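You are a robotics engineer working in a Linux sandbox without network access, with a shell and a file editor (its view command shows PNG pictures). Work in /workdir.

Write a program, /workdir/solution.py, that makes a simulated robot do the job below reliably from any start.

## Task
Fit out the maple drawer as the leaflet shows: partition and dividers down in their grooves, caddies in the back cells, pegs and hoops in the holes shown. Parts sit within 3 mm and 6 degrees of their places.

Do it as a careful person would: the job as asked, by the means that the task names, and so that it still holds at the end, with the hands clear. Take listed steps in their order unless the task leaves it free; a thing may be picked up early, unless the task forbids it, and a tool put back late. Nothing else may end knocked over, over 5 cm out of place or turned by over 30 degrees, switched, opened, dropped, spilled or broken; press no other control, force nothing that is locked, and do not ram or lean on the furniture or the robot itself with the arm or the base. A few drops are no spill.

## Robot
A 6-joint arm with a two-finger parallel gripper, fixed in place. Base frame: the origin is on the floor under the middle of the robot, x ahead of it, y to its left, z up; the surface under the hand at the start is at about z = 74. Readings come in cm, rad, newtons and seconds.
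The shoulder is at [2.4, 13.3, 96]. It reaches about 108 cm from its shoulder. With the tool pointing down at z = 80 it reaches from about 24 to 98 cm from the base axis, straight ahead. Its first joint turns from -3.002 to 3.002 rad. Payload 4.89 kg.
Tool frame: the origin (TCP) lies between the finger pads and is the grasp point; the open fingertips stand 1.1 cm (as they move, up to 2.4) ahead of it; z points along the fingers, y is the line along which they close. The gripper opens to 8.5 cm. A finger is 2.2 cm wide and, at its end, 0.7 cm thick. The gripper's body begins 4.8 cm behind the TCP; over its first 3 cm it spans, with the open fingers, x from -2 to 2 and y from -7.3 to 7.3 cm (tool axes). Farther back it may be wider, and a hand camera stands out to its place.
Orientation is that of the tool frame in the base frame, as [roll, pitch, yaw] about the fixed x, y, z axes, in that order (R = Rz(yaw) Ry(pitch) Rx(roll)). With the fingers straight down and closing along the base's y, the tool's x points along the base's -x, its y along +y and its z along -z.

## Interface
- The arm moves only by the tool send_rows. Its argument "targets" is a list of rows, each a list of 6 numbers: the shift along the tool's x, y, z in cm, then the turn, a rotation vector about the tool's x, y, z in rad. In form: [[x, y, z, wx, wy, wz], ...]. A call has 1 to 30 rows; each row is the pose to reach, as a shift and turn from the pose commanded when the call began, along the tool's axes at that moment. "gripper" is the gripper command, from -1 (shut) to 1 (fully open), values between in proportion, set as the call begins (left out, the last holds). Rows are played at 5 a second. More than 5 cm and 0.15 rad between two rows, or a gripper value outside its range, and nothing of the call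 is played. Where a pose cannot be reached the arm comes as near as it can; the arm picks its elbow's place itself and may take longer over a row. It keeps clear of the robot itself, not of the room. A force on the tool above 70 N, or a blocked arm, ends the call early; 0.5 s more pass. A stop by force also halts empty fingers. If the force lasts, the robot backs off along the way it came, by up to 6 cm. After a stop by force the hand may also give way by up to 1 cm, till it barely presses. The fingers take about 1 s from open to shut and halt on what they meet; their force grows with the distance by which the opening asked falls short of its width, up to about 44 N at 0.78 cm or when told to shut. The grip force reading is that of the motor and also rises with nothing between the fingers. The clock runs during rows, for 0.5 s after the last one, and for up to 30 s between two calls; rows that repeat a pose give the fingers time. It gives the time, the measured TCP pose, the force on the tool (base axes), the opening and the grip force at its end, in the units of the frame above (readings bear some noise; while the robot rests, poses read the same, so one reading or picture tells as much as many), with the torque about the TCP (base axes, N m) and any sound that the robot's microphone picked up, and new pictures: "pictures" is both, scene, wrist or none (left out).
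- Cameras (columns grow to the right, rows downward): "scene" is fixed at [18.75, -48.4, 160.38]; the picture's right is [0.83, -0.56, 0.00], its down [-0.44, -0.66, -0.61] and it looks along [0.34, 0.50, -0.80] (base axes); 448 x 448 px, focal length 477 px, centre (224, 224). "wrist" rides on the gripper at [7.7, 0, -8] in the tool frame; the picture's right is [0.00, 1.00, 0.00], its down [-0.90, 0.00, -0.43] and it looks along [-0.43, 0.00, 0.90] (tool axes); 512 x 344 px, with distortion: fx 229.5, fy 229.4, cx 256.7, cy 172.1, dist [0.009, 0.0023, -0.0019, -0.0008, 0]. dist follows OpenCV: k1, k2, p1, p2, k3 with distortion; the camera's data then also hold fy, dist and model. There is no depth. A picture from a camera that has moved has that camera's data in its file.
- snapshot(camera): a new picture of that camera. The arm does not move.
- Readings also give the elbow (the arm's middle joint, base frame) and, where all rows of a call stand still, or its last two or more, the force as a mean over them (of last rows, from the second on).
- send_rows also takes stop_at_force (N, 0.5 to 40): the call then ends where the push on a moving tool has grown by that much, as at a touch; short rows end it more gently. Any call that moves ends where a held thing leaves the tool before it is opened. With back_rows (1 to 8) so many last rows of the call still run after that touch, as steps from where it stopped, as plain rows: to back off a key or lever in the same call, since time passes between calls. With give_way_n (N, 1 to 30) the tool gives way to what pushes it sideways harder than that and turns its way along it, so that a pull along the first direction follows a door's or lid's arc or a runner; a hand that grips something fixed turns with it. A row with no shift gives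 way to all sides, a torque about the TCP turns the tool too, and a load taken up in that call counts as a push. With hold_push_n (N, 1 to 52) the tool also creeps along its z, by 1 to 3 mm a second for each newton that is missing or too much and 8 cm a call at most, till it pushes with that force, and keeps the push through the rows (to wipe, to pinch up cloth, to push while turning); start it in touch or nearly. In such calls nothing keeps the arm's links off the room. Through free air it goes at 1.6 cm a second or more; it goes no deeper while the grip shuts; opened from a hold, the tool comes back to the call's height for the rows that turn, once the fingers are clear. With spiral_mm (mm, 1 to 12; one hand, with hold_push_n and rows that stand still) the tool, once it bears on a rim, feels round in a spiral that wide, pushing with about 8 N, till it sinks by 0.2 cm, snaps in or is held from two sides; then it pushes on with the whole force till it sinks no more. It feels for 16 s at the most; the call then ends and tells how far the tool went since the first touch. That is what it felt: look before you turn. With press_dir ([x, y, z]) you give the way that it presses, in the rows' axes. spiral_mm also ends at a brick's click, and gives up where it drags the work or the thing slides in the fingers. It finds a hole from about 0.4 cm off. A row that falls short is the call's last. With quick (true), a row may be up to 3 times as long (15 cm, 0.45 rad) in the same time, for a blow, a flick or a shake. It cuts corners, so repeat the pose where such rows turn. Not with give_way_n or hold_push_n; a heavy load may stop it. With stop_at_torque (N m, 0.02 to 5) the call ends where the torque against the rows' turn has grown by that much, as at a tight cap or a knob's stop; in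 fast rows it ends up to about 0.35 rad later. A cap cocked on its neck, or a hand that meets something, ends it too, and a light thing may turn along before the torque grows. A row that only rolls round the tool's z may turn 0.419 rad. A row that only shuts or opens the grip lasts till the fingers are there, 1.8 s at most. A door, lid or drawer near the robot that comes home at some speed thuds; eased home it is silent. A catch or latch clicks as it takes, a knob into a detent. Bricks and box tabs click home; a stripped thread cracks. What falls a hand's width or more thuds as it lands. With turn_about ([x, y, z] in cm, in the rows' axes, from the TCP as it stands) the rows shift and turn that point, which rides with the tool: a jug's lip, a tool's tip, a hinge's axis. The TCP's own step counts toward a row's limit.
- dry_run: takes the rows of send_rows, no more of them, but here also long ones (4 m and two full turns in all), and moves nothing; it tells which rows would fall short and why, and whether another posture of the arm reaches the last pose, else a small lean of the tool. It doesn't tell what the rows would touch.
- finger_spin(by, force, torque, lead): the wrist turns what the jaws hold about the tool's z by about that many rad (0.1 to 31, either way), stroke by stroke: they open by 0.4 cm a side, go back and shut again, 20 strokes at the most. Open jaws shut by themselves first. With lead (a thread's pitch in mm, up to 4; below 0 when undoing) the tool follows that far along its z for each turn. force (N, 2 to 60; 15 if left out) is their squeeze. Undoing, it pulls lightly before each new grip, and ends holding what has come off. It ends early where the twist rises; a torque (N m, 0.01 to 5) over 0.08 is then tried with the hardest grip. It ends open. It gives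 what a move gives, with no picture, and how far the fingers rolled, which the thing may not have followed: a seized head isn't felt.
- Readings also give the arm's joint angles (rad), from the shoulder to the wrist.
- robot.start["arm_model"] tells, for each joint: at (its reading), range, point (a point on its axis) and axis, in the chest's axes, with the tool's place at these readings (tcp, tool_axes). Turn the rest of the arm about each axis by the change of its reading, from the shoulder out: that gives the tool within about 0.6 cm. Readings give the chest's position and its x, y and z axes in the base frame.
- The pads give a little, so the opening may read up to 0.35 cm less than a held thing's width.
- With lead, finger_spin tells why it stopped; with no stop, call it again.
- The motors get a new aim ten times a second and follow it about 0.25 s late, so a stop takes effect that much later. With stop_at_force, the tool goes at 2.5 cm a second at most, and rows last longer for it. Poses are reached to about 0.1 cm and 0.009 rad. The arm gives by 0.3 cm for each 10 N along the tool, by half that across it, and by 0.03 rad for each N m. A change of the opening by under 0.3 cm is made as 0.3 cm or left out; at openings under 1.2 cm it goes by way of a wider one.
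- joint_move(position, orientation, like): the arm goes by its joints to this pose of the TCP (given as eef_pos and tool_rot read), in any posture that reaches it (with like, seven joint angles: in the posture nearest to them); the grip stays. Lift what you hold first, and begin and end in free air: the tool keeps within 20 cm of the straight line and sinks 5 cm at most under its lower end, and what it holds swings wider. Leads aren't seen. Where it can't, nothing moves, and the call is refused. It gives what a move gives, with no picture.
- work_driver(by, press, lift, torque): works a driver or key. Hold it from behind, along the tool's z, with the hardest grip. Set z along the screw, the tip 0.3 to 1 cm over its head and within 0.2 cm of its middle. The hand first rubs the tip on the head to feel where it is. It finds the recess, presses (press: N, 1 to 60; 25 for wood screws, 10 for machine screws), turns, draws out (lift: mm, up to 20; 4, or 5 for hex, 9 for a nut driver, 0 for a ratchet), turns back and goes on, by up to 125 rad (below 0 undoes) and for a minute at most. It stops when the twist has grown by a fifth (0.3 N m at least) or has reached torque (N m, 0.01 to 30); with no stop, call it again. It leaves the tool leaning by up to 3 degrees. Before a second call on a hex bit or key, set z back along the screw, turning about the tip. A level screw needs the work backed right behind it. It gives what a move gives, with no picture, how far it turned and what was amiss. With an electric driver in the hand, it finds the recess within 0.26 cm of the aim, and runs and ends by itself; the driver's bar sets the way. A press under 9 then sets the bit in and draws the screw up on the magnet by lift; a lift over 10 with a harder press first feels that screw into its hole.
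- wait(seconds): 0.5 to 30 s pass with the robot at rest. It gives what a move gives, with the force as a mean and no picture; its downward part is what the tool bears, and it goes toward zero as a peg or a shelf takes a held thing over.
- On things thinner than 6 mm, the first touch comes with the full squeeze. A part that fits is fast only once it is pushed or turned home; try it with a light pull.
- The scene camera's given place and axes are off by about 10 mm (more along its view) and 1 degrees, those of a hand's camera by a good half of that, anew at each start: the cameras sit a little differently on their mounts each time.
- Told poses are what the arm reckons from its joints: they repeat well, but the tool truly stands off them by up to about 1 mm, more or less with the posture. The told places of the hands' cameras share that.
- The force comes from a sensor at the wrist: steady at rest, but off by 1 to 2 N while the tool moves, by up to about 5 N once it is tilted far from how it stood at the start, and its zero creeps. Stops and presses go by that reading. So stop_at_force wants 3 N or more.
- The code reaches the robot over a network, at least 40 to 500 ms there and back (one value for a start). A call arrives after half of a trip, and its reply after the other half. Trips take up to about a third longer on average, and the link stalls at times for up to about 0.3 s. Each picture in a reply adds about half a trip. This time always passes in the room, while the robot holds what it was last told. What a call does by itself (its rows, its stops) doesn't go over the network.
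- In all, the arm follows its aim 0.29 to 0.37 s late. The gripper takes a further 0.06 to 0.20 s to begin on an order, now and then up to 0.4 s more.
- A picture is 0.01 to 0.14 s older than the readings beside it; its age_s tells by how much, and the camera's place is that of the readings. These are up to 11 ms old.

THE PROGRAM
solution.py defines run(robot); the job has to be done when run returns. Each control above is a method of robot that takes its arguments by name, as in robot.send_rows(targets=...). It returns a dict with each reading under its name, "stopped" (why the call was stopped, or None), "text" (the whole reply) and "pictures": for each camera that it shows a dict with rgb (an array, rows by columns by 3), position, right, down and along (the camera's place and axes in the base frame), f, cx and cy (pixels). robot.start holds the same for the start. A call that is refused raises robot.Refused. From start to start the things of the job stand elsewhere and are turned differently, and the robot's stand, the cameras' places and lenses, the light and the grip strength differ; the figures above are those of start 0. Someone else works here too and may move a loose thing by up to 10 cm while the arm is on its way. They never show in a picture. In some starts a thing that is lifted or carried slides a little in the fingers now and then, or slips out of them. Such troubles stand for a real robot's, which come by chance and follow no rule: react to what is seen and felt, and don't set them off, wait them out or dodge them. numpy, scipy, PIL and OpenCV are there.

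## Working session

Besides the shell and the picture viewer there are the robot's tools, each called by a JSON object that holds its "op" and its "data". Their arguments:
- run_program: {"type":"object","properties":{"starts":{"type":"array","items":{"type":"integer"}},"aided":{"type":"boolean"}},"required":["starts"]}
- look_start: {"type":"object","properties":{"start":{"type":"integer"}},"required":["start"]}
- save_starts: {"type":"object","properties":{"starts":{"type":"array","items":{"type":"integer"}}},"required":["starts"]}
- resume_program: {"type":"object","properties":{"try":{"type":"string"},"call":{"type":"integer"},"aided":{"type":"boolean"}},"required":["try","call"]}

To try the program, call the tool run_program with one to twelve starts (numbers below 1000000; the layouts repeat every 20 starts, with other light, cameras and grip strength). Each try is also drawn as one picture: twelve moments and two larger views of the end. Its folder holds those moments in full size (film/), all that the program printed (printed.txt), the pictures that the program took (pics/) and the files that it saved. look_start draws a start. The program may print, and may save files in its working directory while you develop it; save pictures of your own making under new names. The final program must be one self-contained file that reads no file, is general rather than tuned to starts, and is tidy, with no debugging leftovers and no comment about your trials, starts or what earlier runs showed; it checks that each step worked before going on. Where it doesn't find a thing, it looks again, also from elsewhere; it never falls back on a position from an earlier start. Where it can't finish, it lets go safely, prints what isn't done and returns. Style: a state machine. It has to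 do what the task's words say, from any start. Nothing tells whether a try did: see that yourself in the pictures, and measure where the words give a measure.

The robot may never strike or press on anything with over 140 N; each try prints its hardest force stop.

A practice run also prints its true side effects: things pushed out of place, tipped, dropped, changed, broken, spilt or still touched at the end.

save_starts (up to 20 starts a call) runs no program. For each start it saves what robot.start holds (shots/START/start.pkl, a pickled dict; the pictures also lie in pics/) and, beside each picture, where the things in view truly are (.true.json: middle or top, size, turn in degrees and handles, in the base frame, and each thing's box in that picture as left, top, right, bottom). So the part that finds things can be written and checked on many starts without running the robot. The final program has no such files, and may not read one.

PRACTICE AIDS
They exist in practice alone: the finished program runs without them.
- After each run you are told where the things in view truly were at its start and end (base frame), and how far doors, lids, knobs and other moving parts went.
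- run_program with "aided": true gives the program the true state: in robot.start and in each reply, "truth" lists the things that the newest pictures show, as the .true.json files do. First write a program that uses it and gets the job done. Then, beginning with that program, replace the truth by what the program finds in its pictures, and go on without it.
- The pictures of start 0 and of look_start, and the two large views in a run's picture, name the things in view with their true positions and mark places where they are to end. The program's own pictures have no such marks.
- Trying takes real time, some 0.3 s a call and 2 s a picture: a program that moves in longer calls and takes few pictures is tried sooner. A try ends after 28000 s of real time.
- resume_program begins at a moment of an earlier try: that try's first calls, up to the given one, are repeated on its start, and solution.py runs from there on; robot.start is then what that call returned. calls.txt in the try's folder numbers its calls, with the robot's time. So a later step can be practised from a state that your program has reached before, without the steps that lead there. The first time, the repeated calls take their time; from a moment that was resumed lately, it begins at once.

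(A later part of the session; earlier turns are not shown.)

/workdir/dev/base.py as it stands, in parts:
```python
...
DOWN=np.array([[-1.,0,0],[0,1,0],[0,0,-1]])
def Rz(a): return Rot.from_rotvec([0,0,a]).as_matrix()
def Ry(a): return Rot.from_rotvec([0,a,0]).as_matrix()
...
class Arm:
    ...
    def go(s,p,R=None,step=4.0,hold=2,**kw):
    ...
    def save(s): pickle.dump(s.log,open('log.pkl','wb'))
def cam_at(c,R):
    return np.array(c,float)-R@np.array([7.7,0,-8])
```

View /workdir/dev/t1.png

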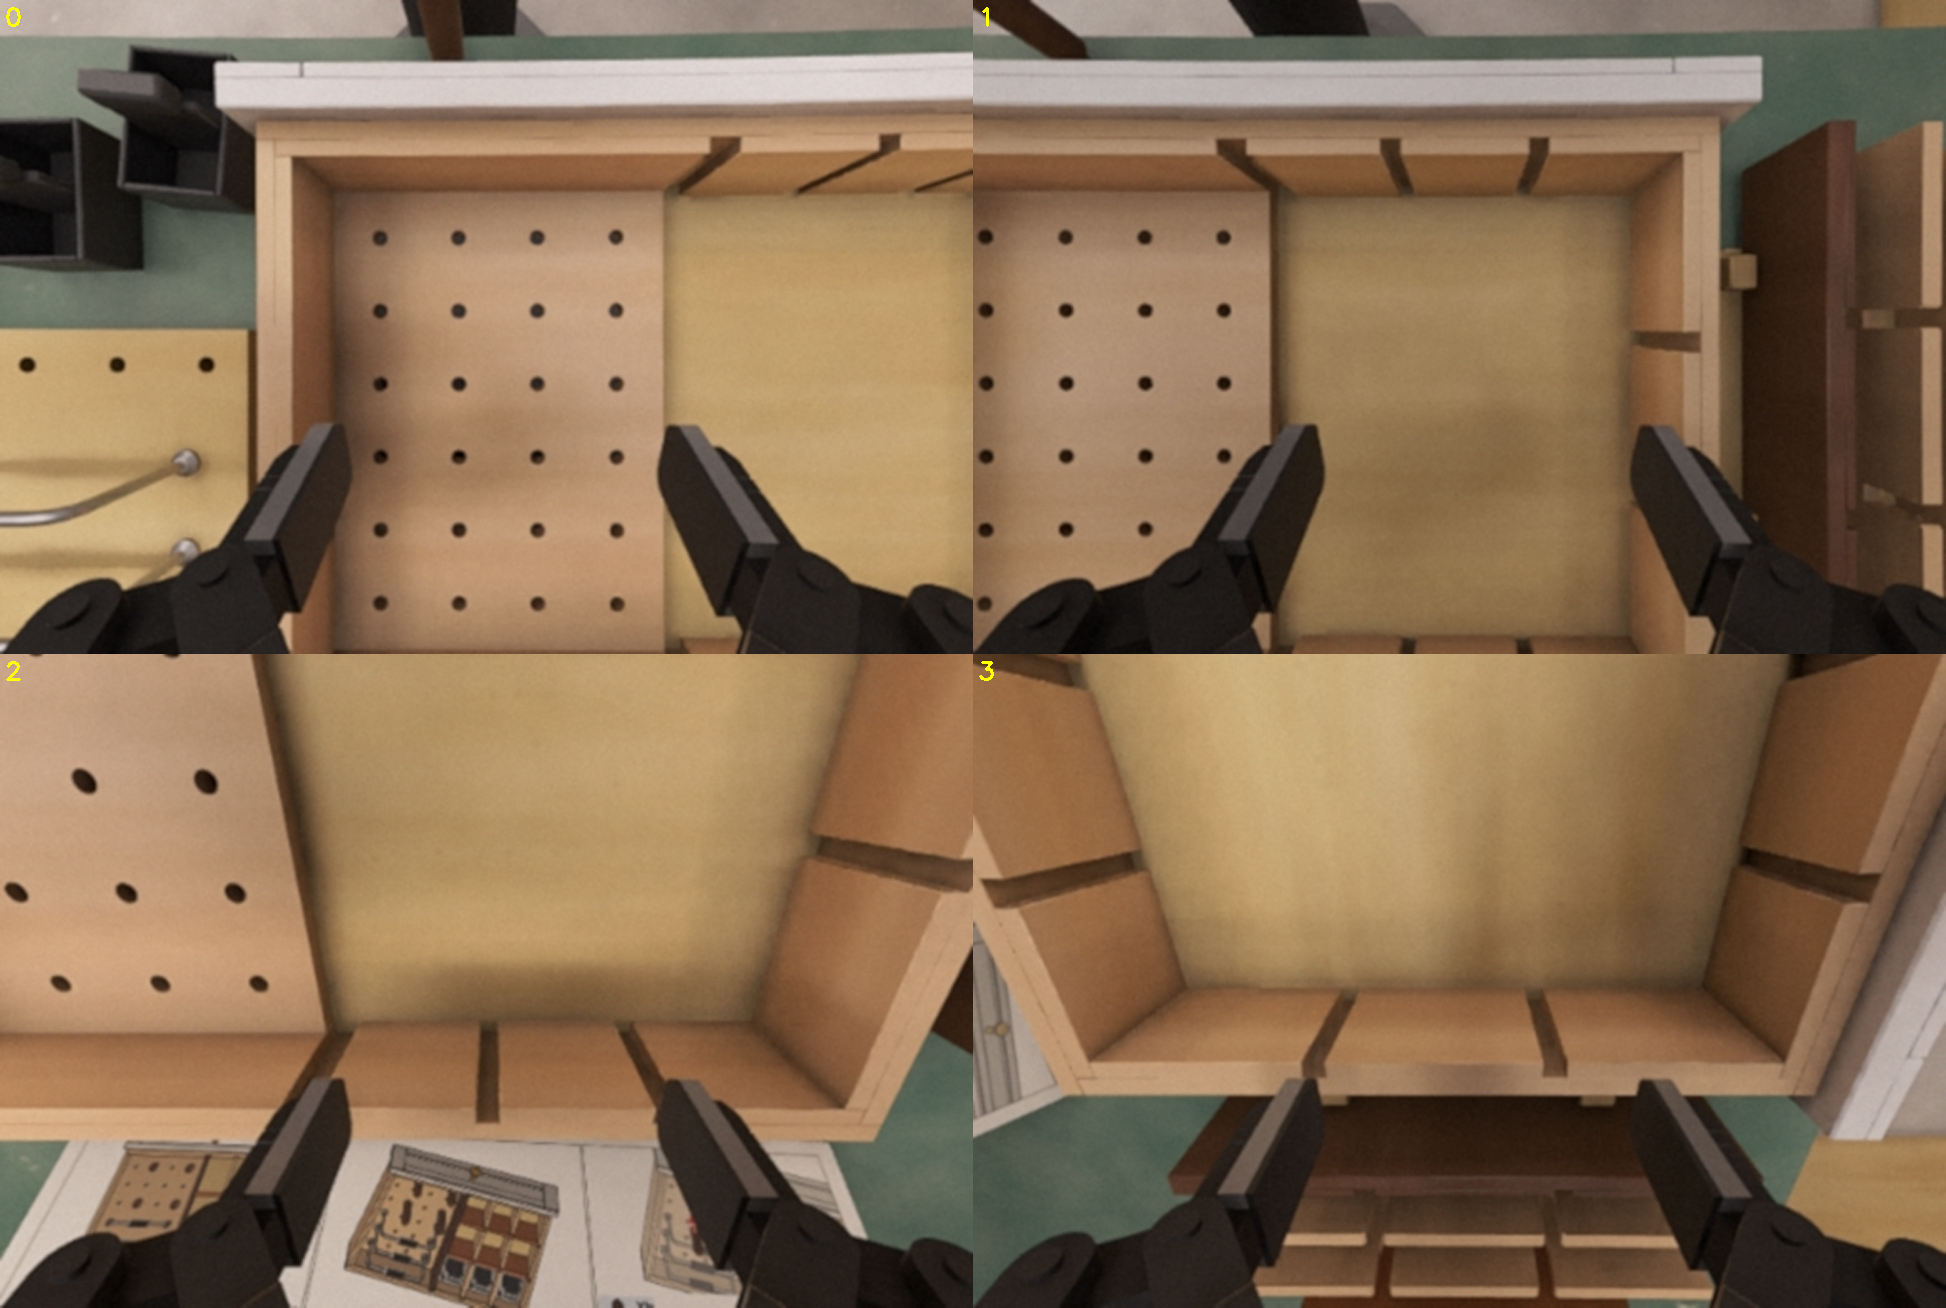

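View /workdir/dev/t2.png

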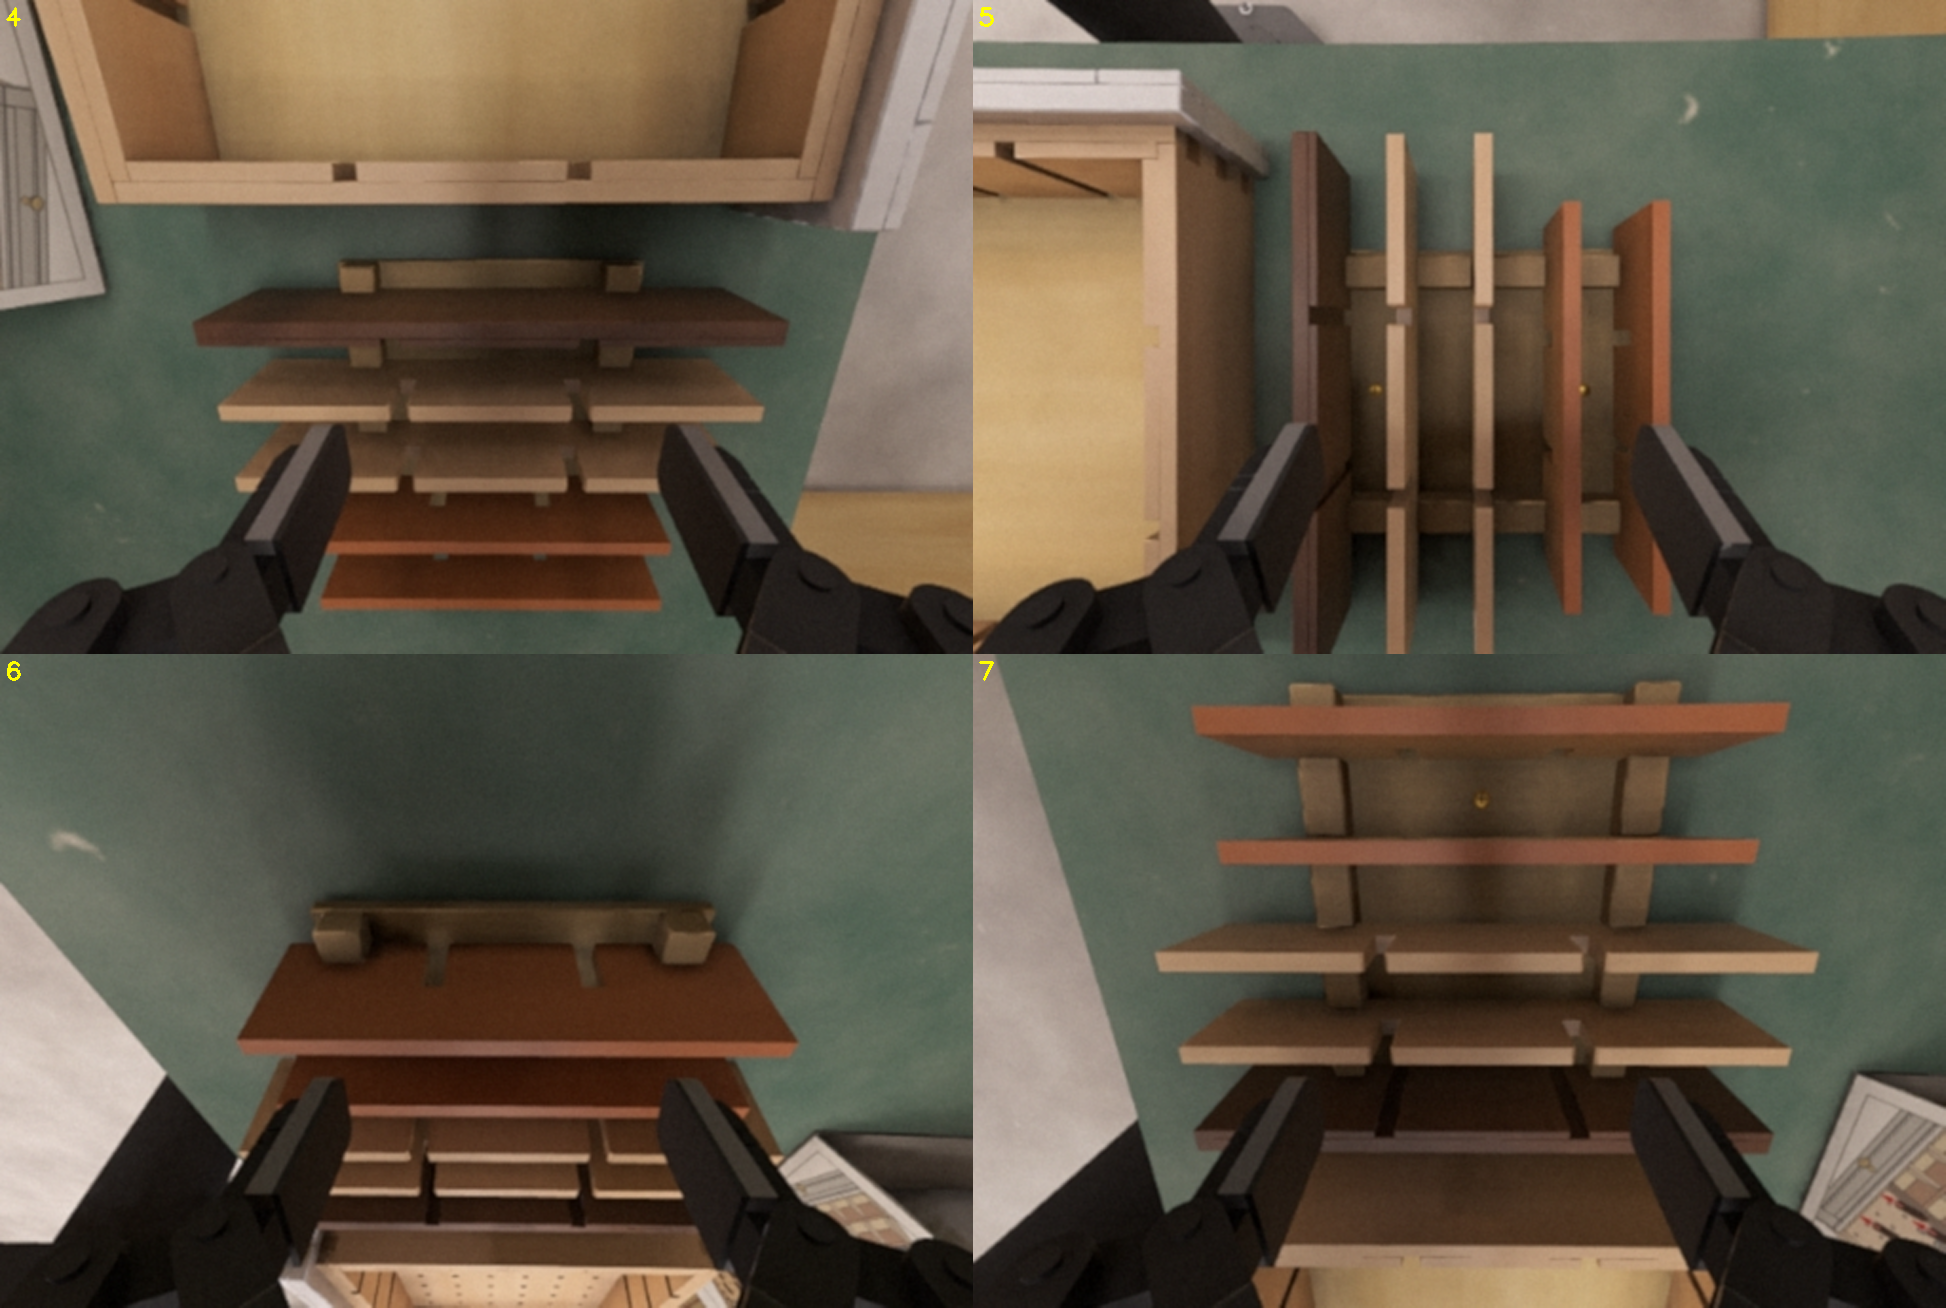

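View /workdir/dev/t3.png

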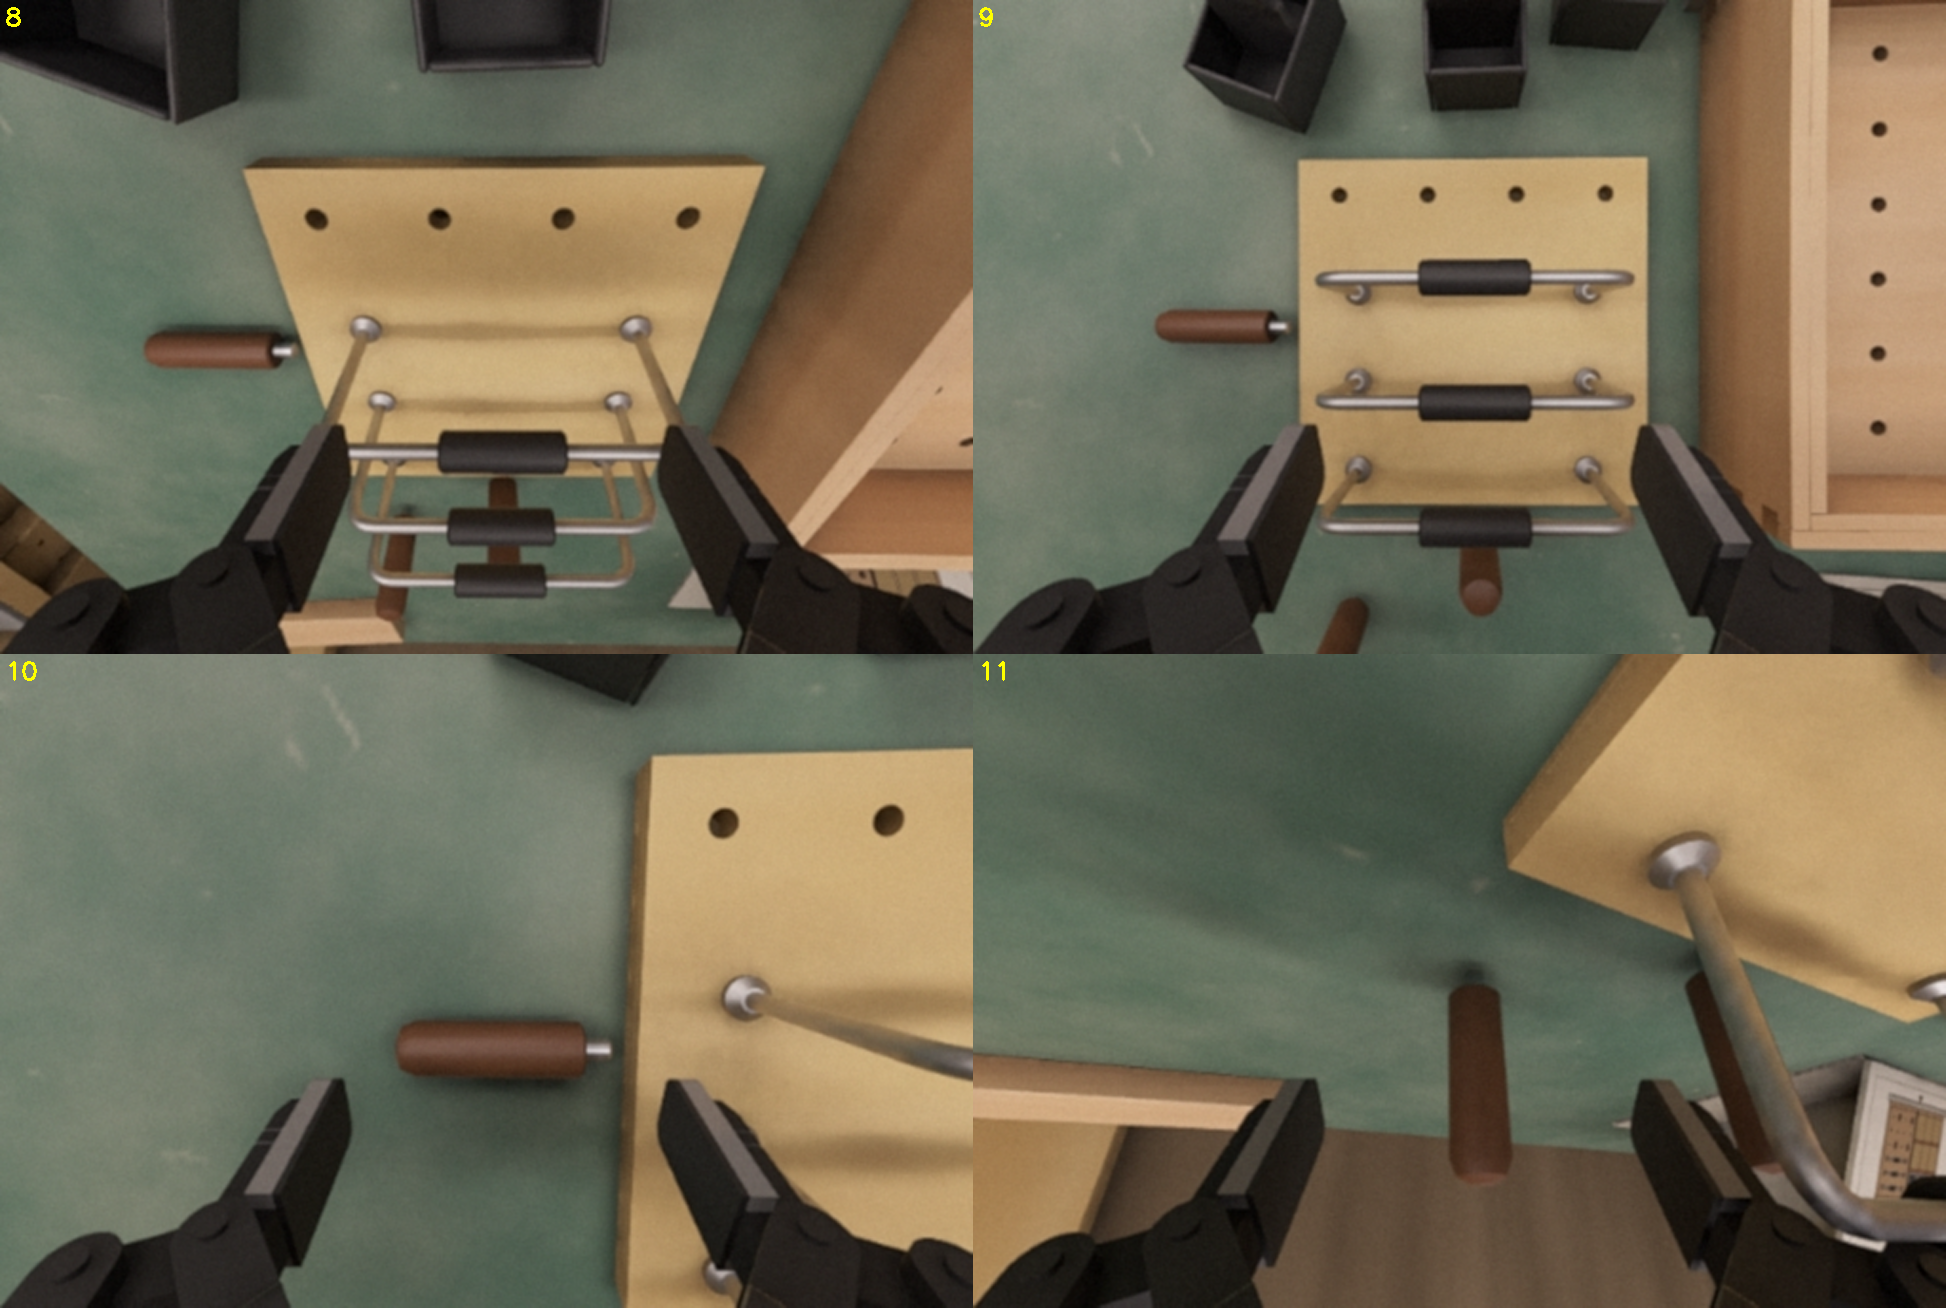

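View /workdir/dev/t4.png

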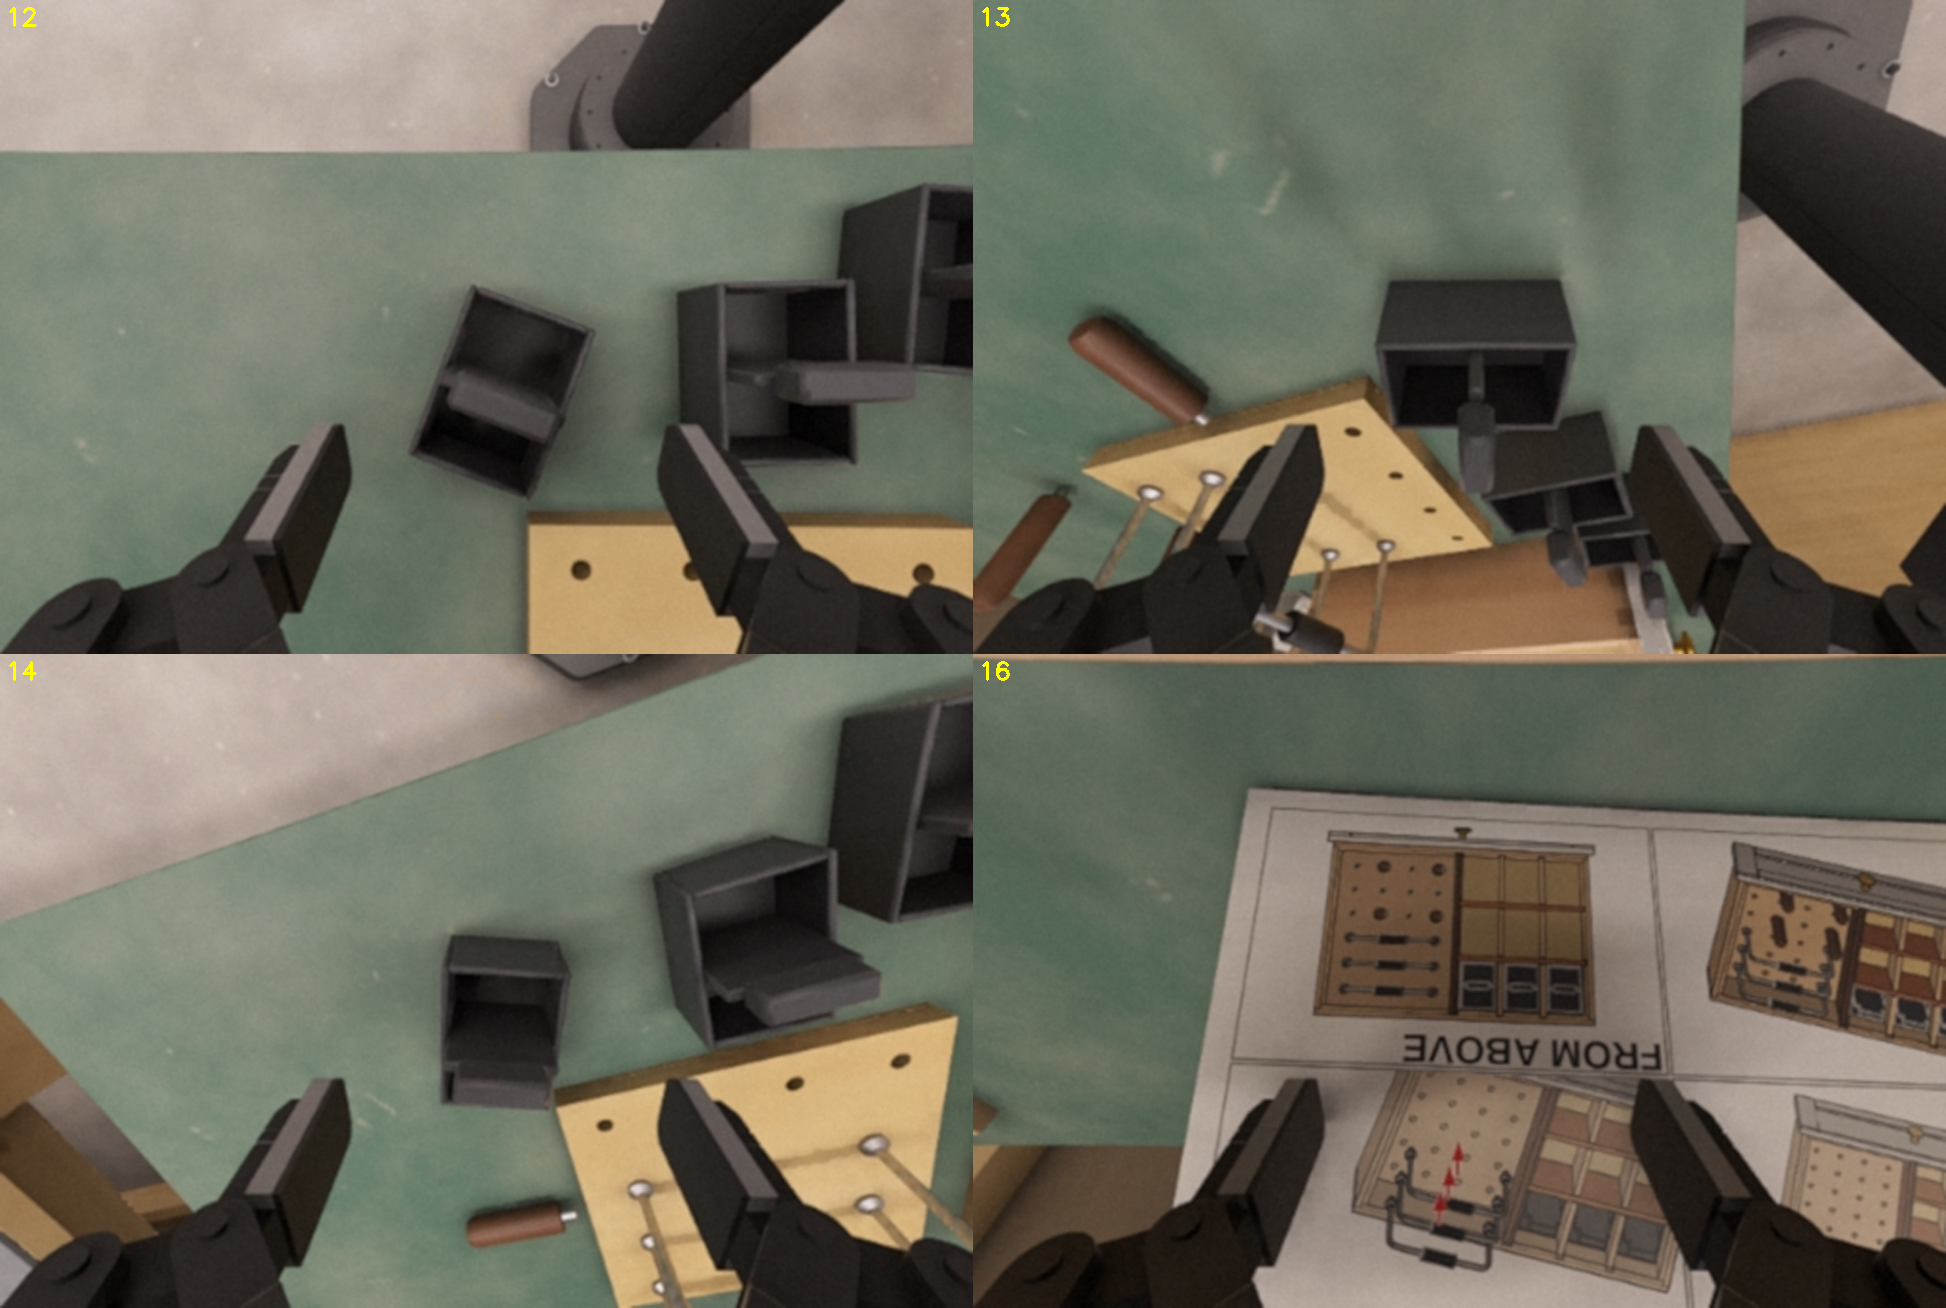

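```bash
cd /workdir; cat dev/base.py > solution.py; cat >> solution.py <<'E'
def camview(a,c,yaw,pitch,pics='wrist'):
    R=Rz(yaw)@Ry(pitch)@DOWN
    a.go(cam_at(c,R),R,pictures=pics,hold=2)
def run(robot):
    a=Arm(robot)
    a.log.append(robot.start)
    T=robot.start['truth']
    g=[t for t in T if t['name']=='grooved partition'][0]['centre']
    d=[t for t in T if t['name'].startswith('maple')][0]
    x0,y0=g[0],g[1]-26.1
    a.go([a.p[0],a.p[1],112],hold=0)
    camview(a,[55,10,135],0,0.3,'both')     #1
    camview(a,[55,-20,125],0,0.3)     #2
    camview(a,[x0+5,y0-40,115],0,0.3)     #3
    camview(a,[x0+18,y0-35,115],0,0.3)     #4
    camview(a,[x0+6,y0-8,105],0,-0.3)     #5 leaflet
    camview(a,[x0+6,y0-20,105],0,-0.3)     #6 leaflet
    camview(a,[d['centre'][0]-6,d['centre'][1],106],0,0)     #7 drawer
    camview(a,[d['centre'][0]+3,d['centre'][1],108],0,0.445)     #8 drawer
    camview(a,[x0+2,y0+34,105],0,0.445)     #9 rack
    a.save()
E
```

```text
(no output)
```

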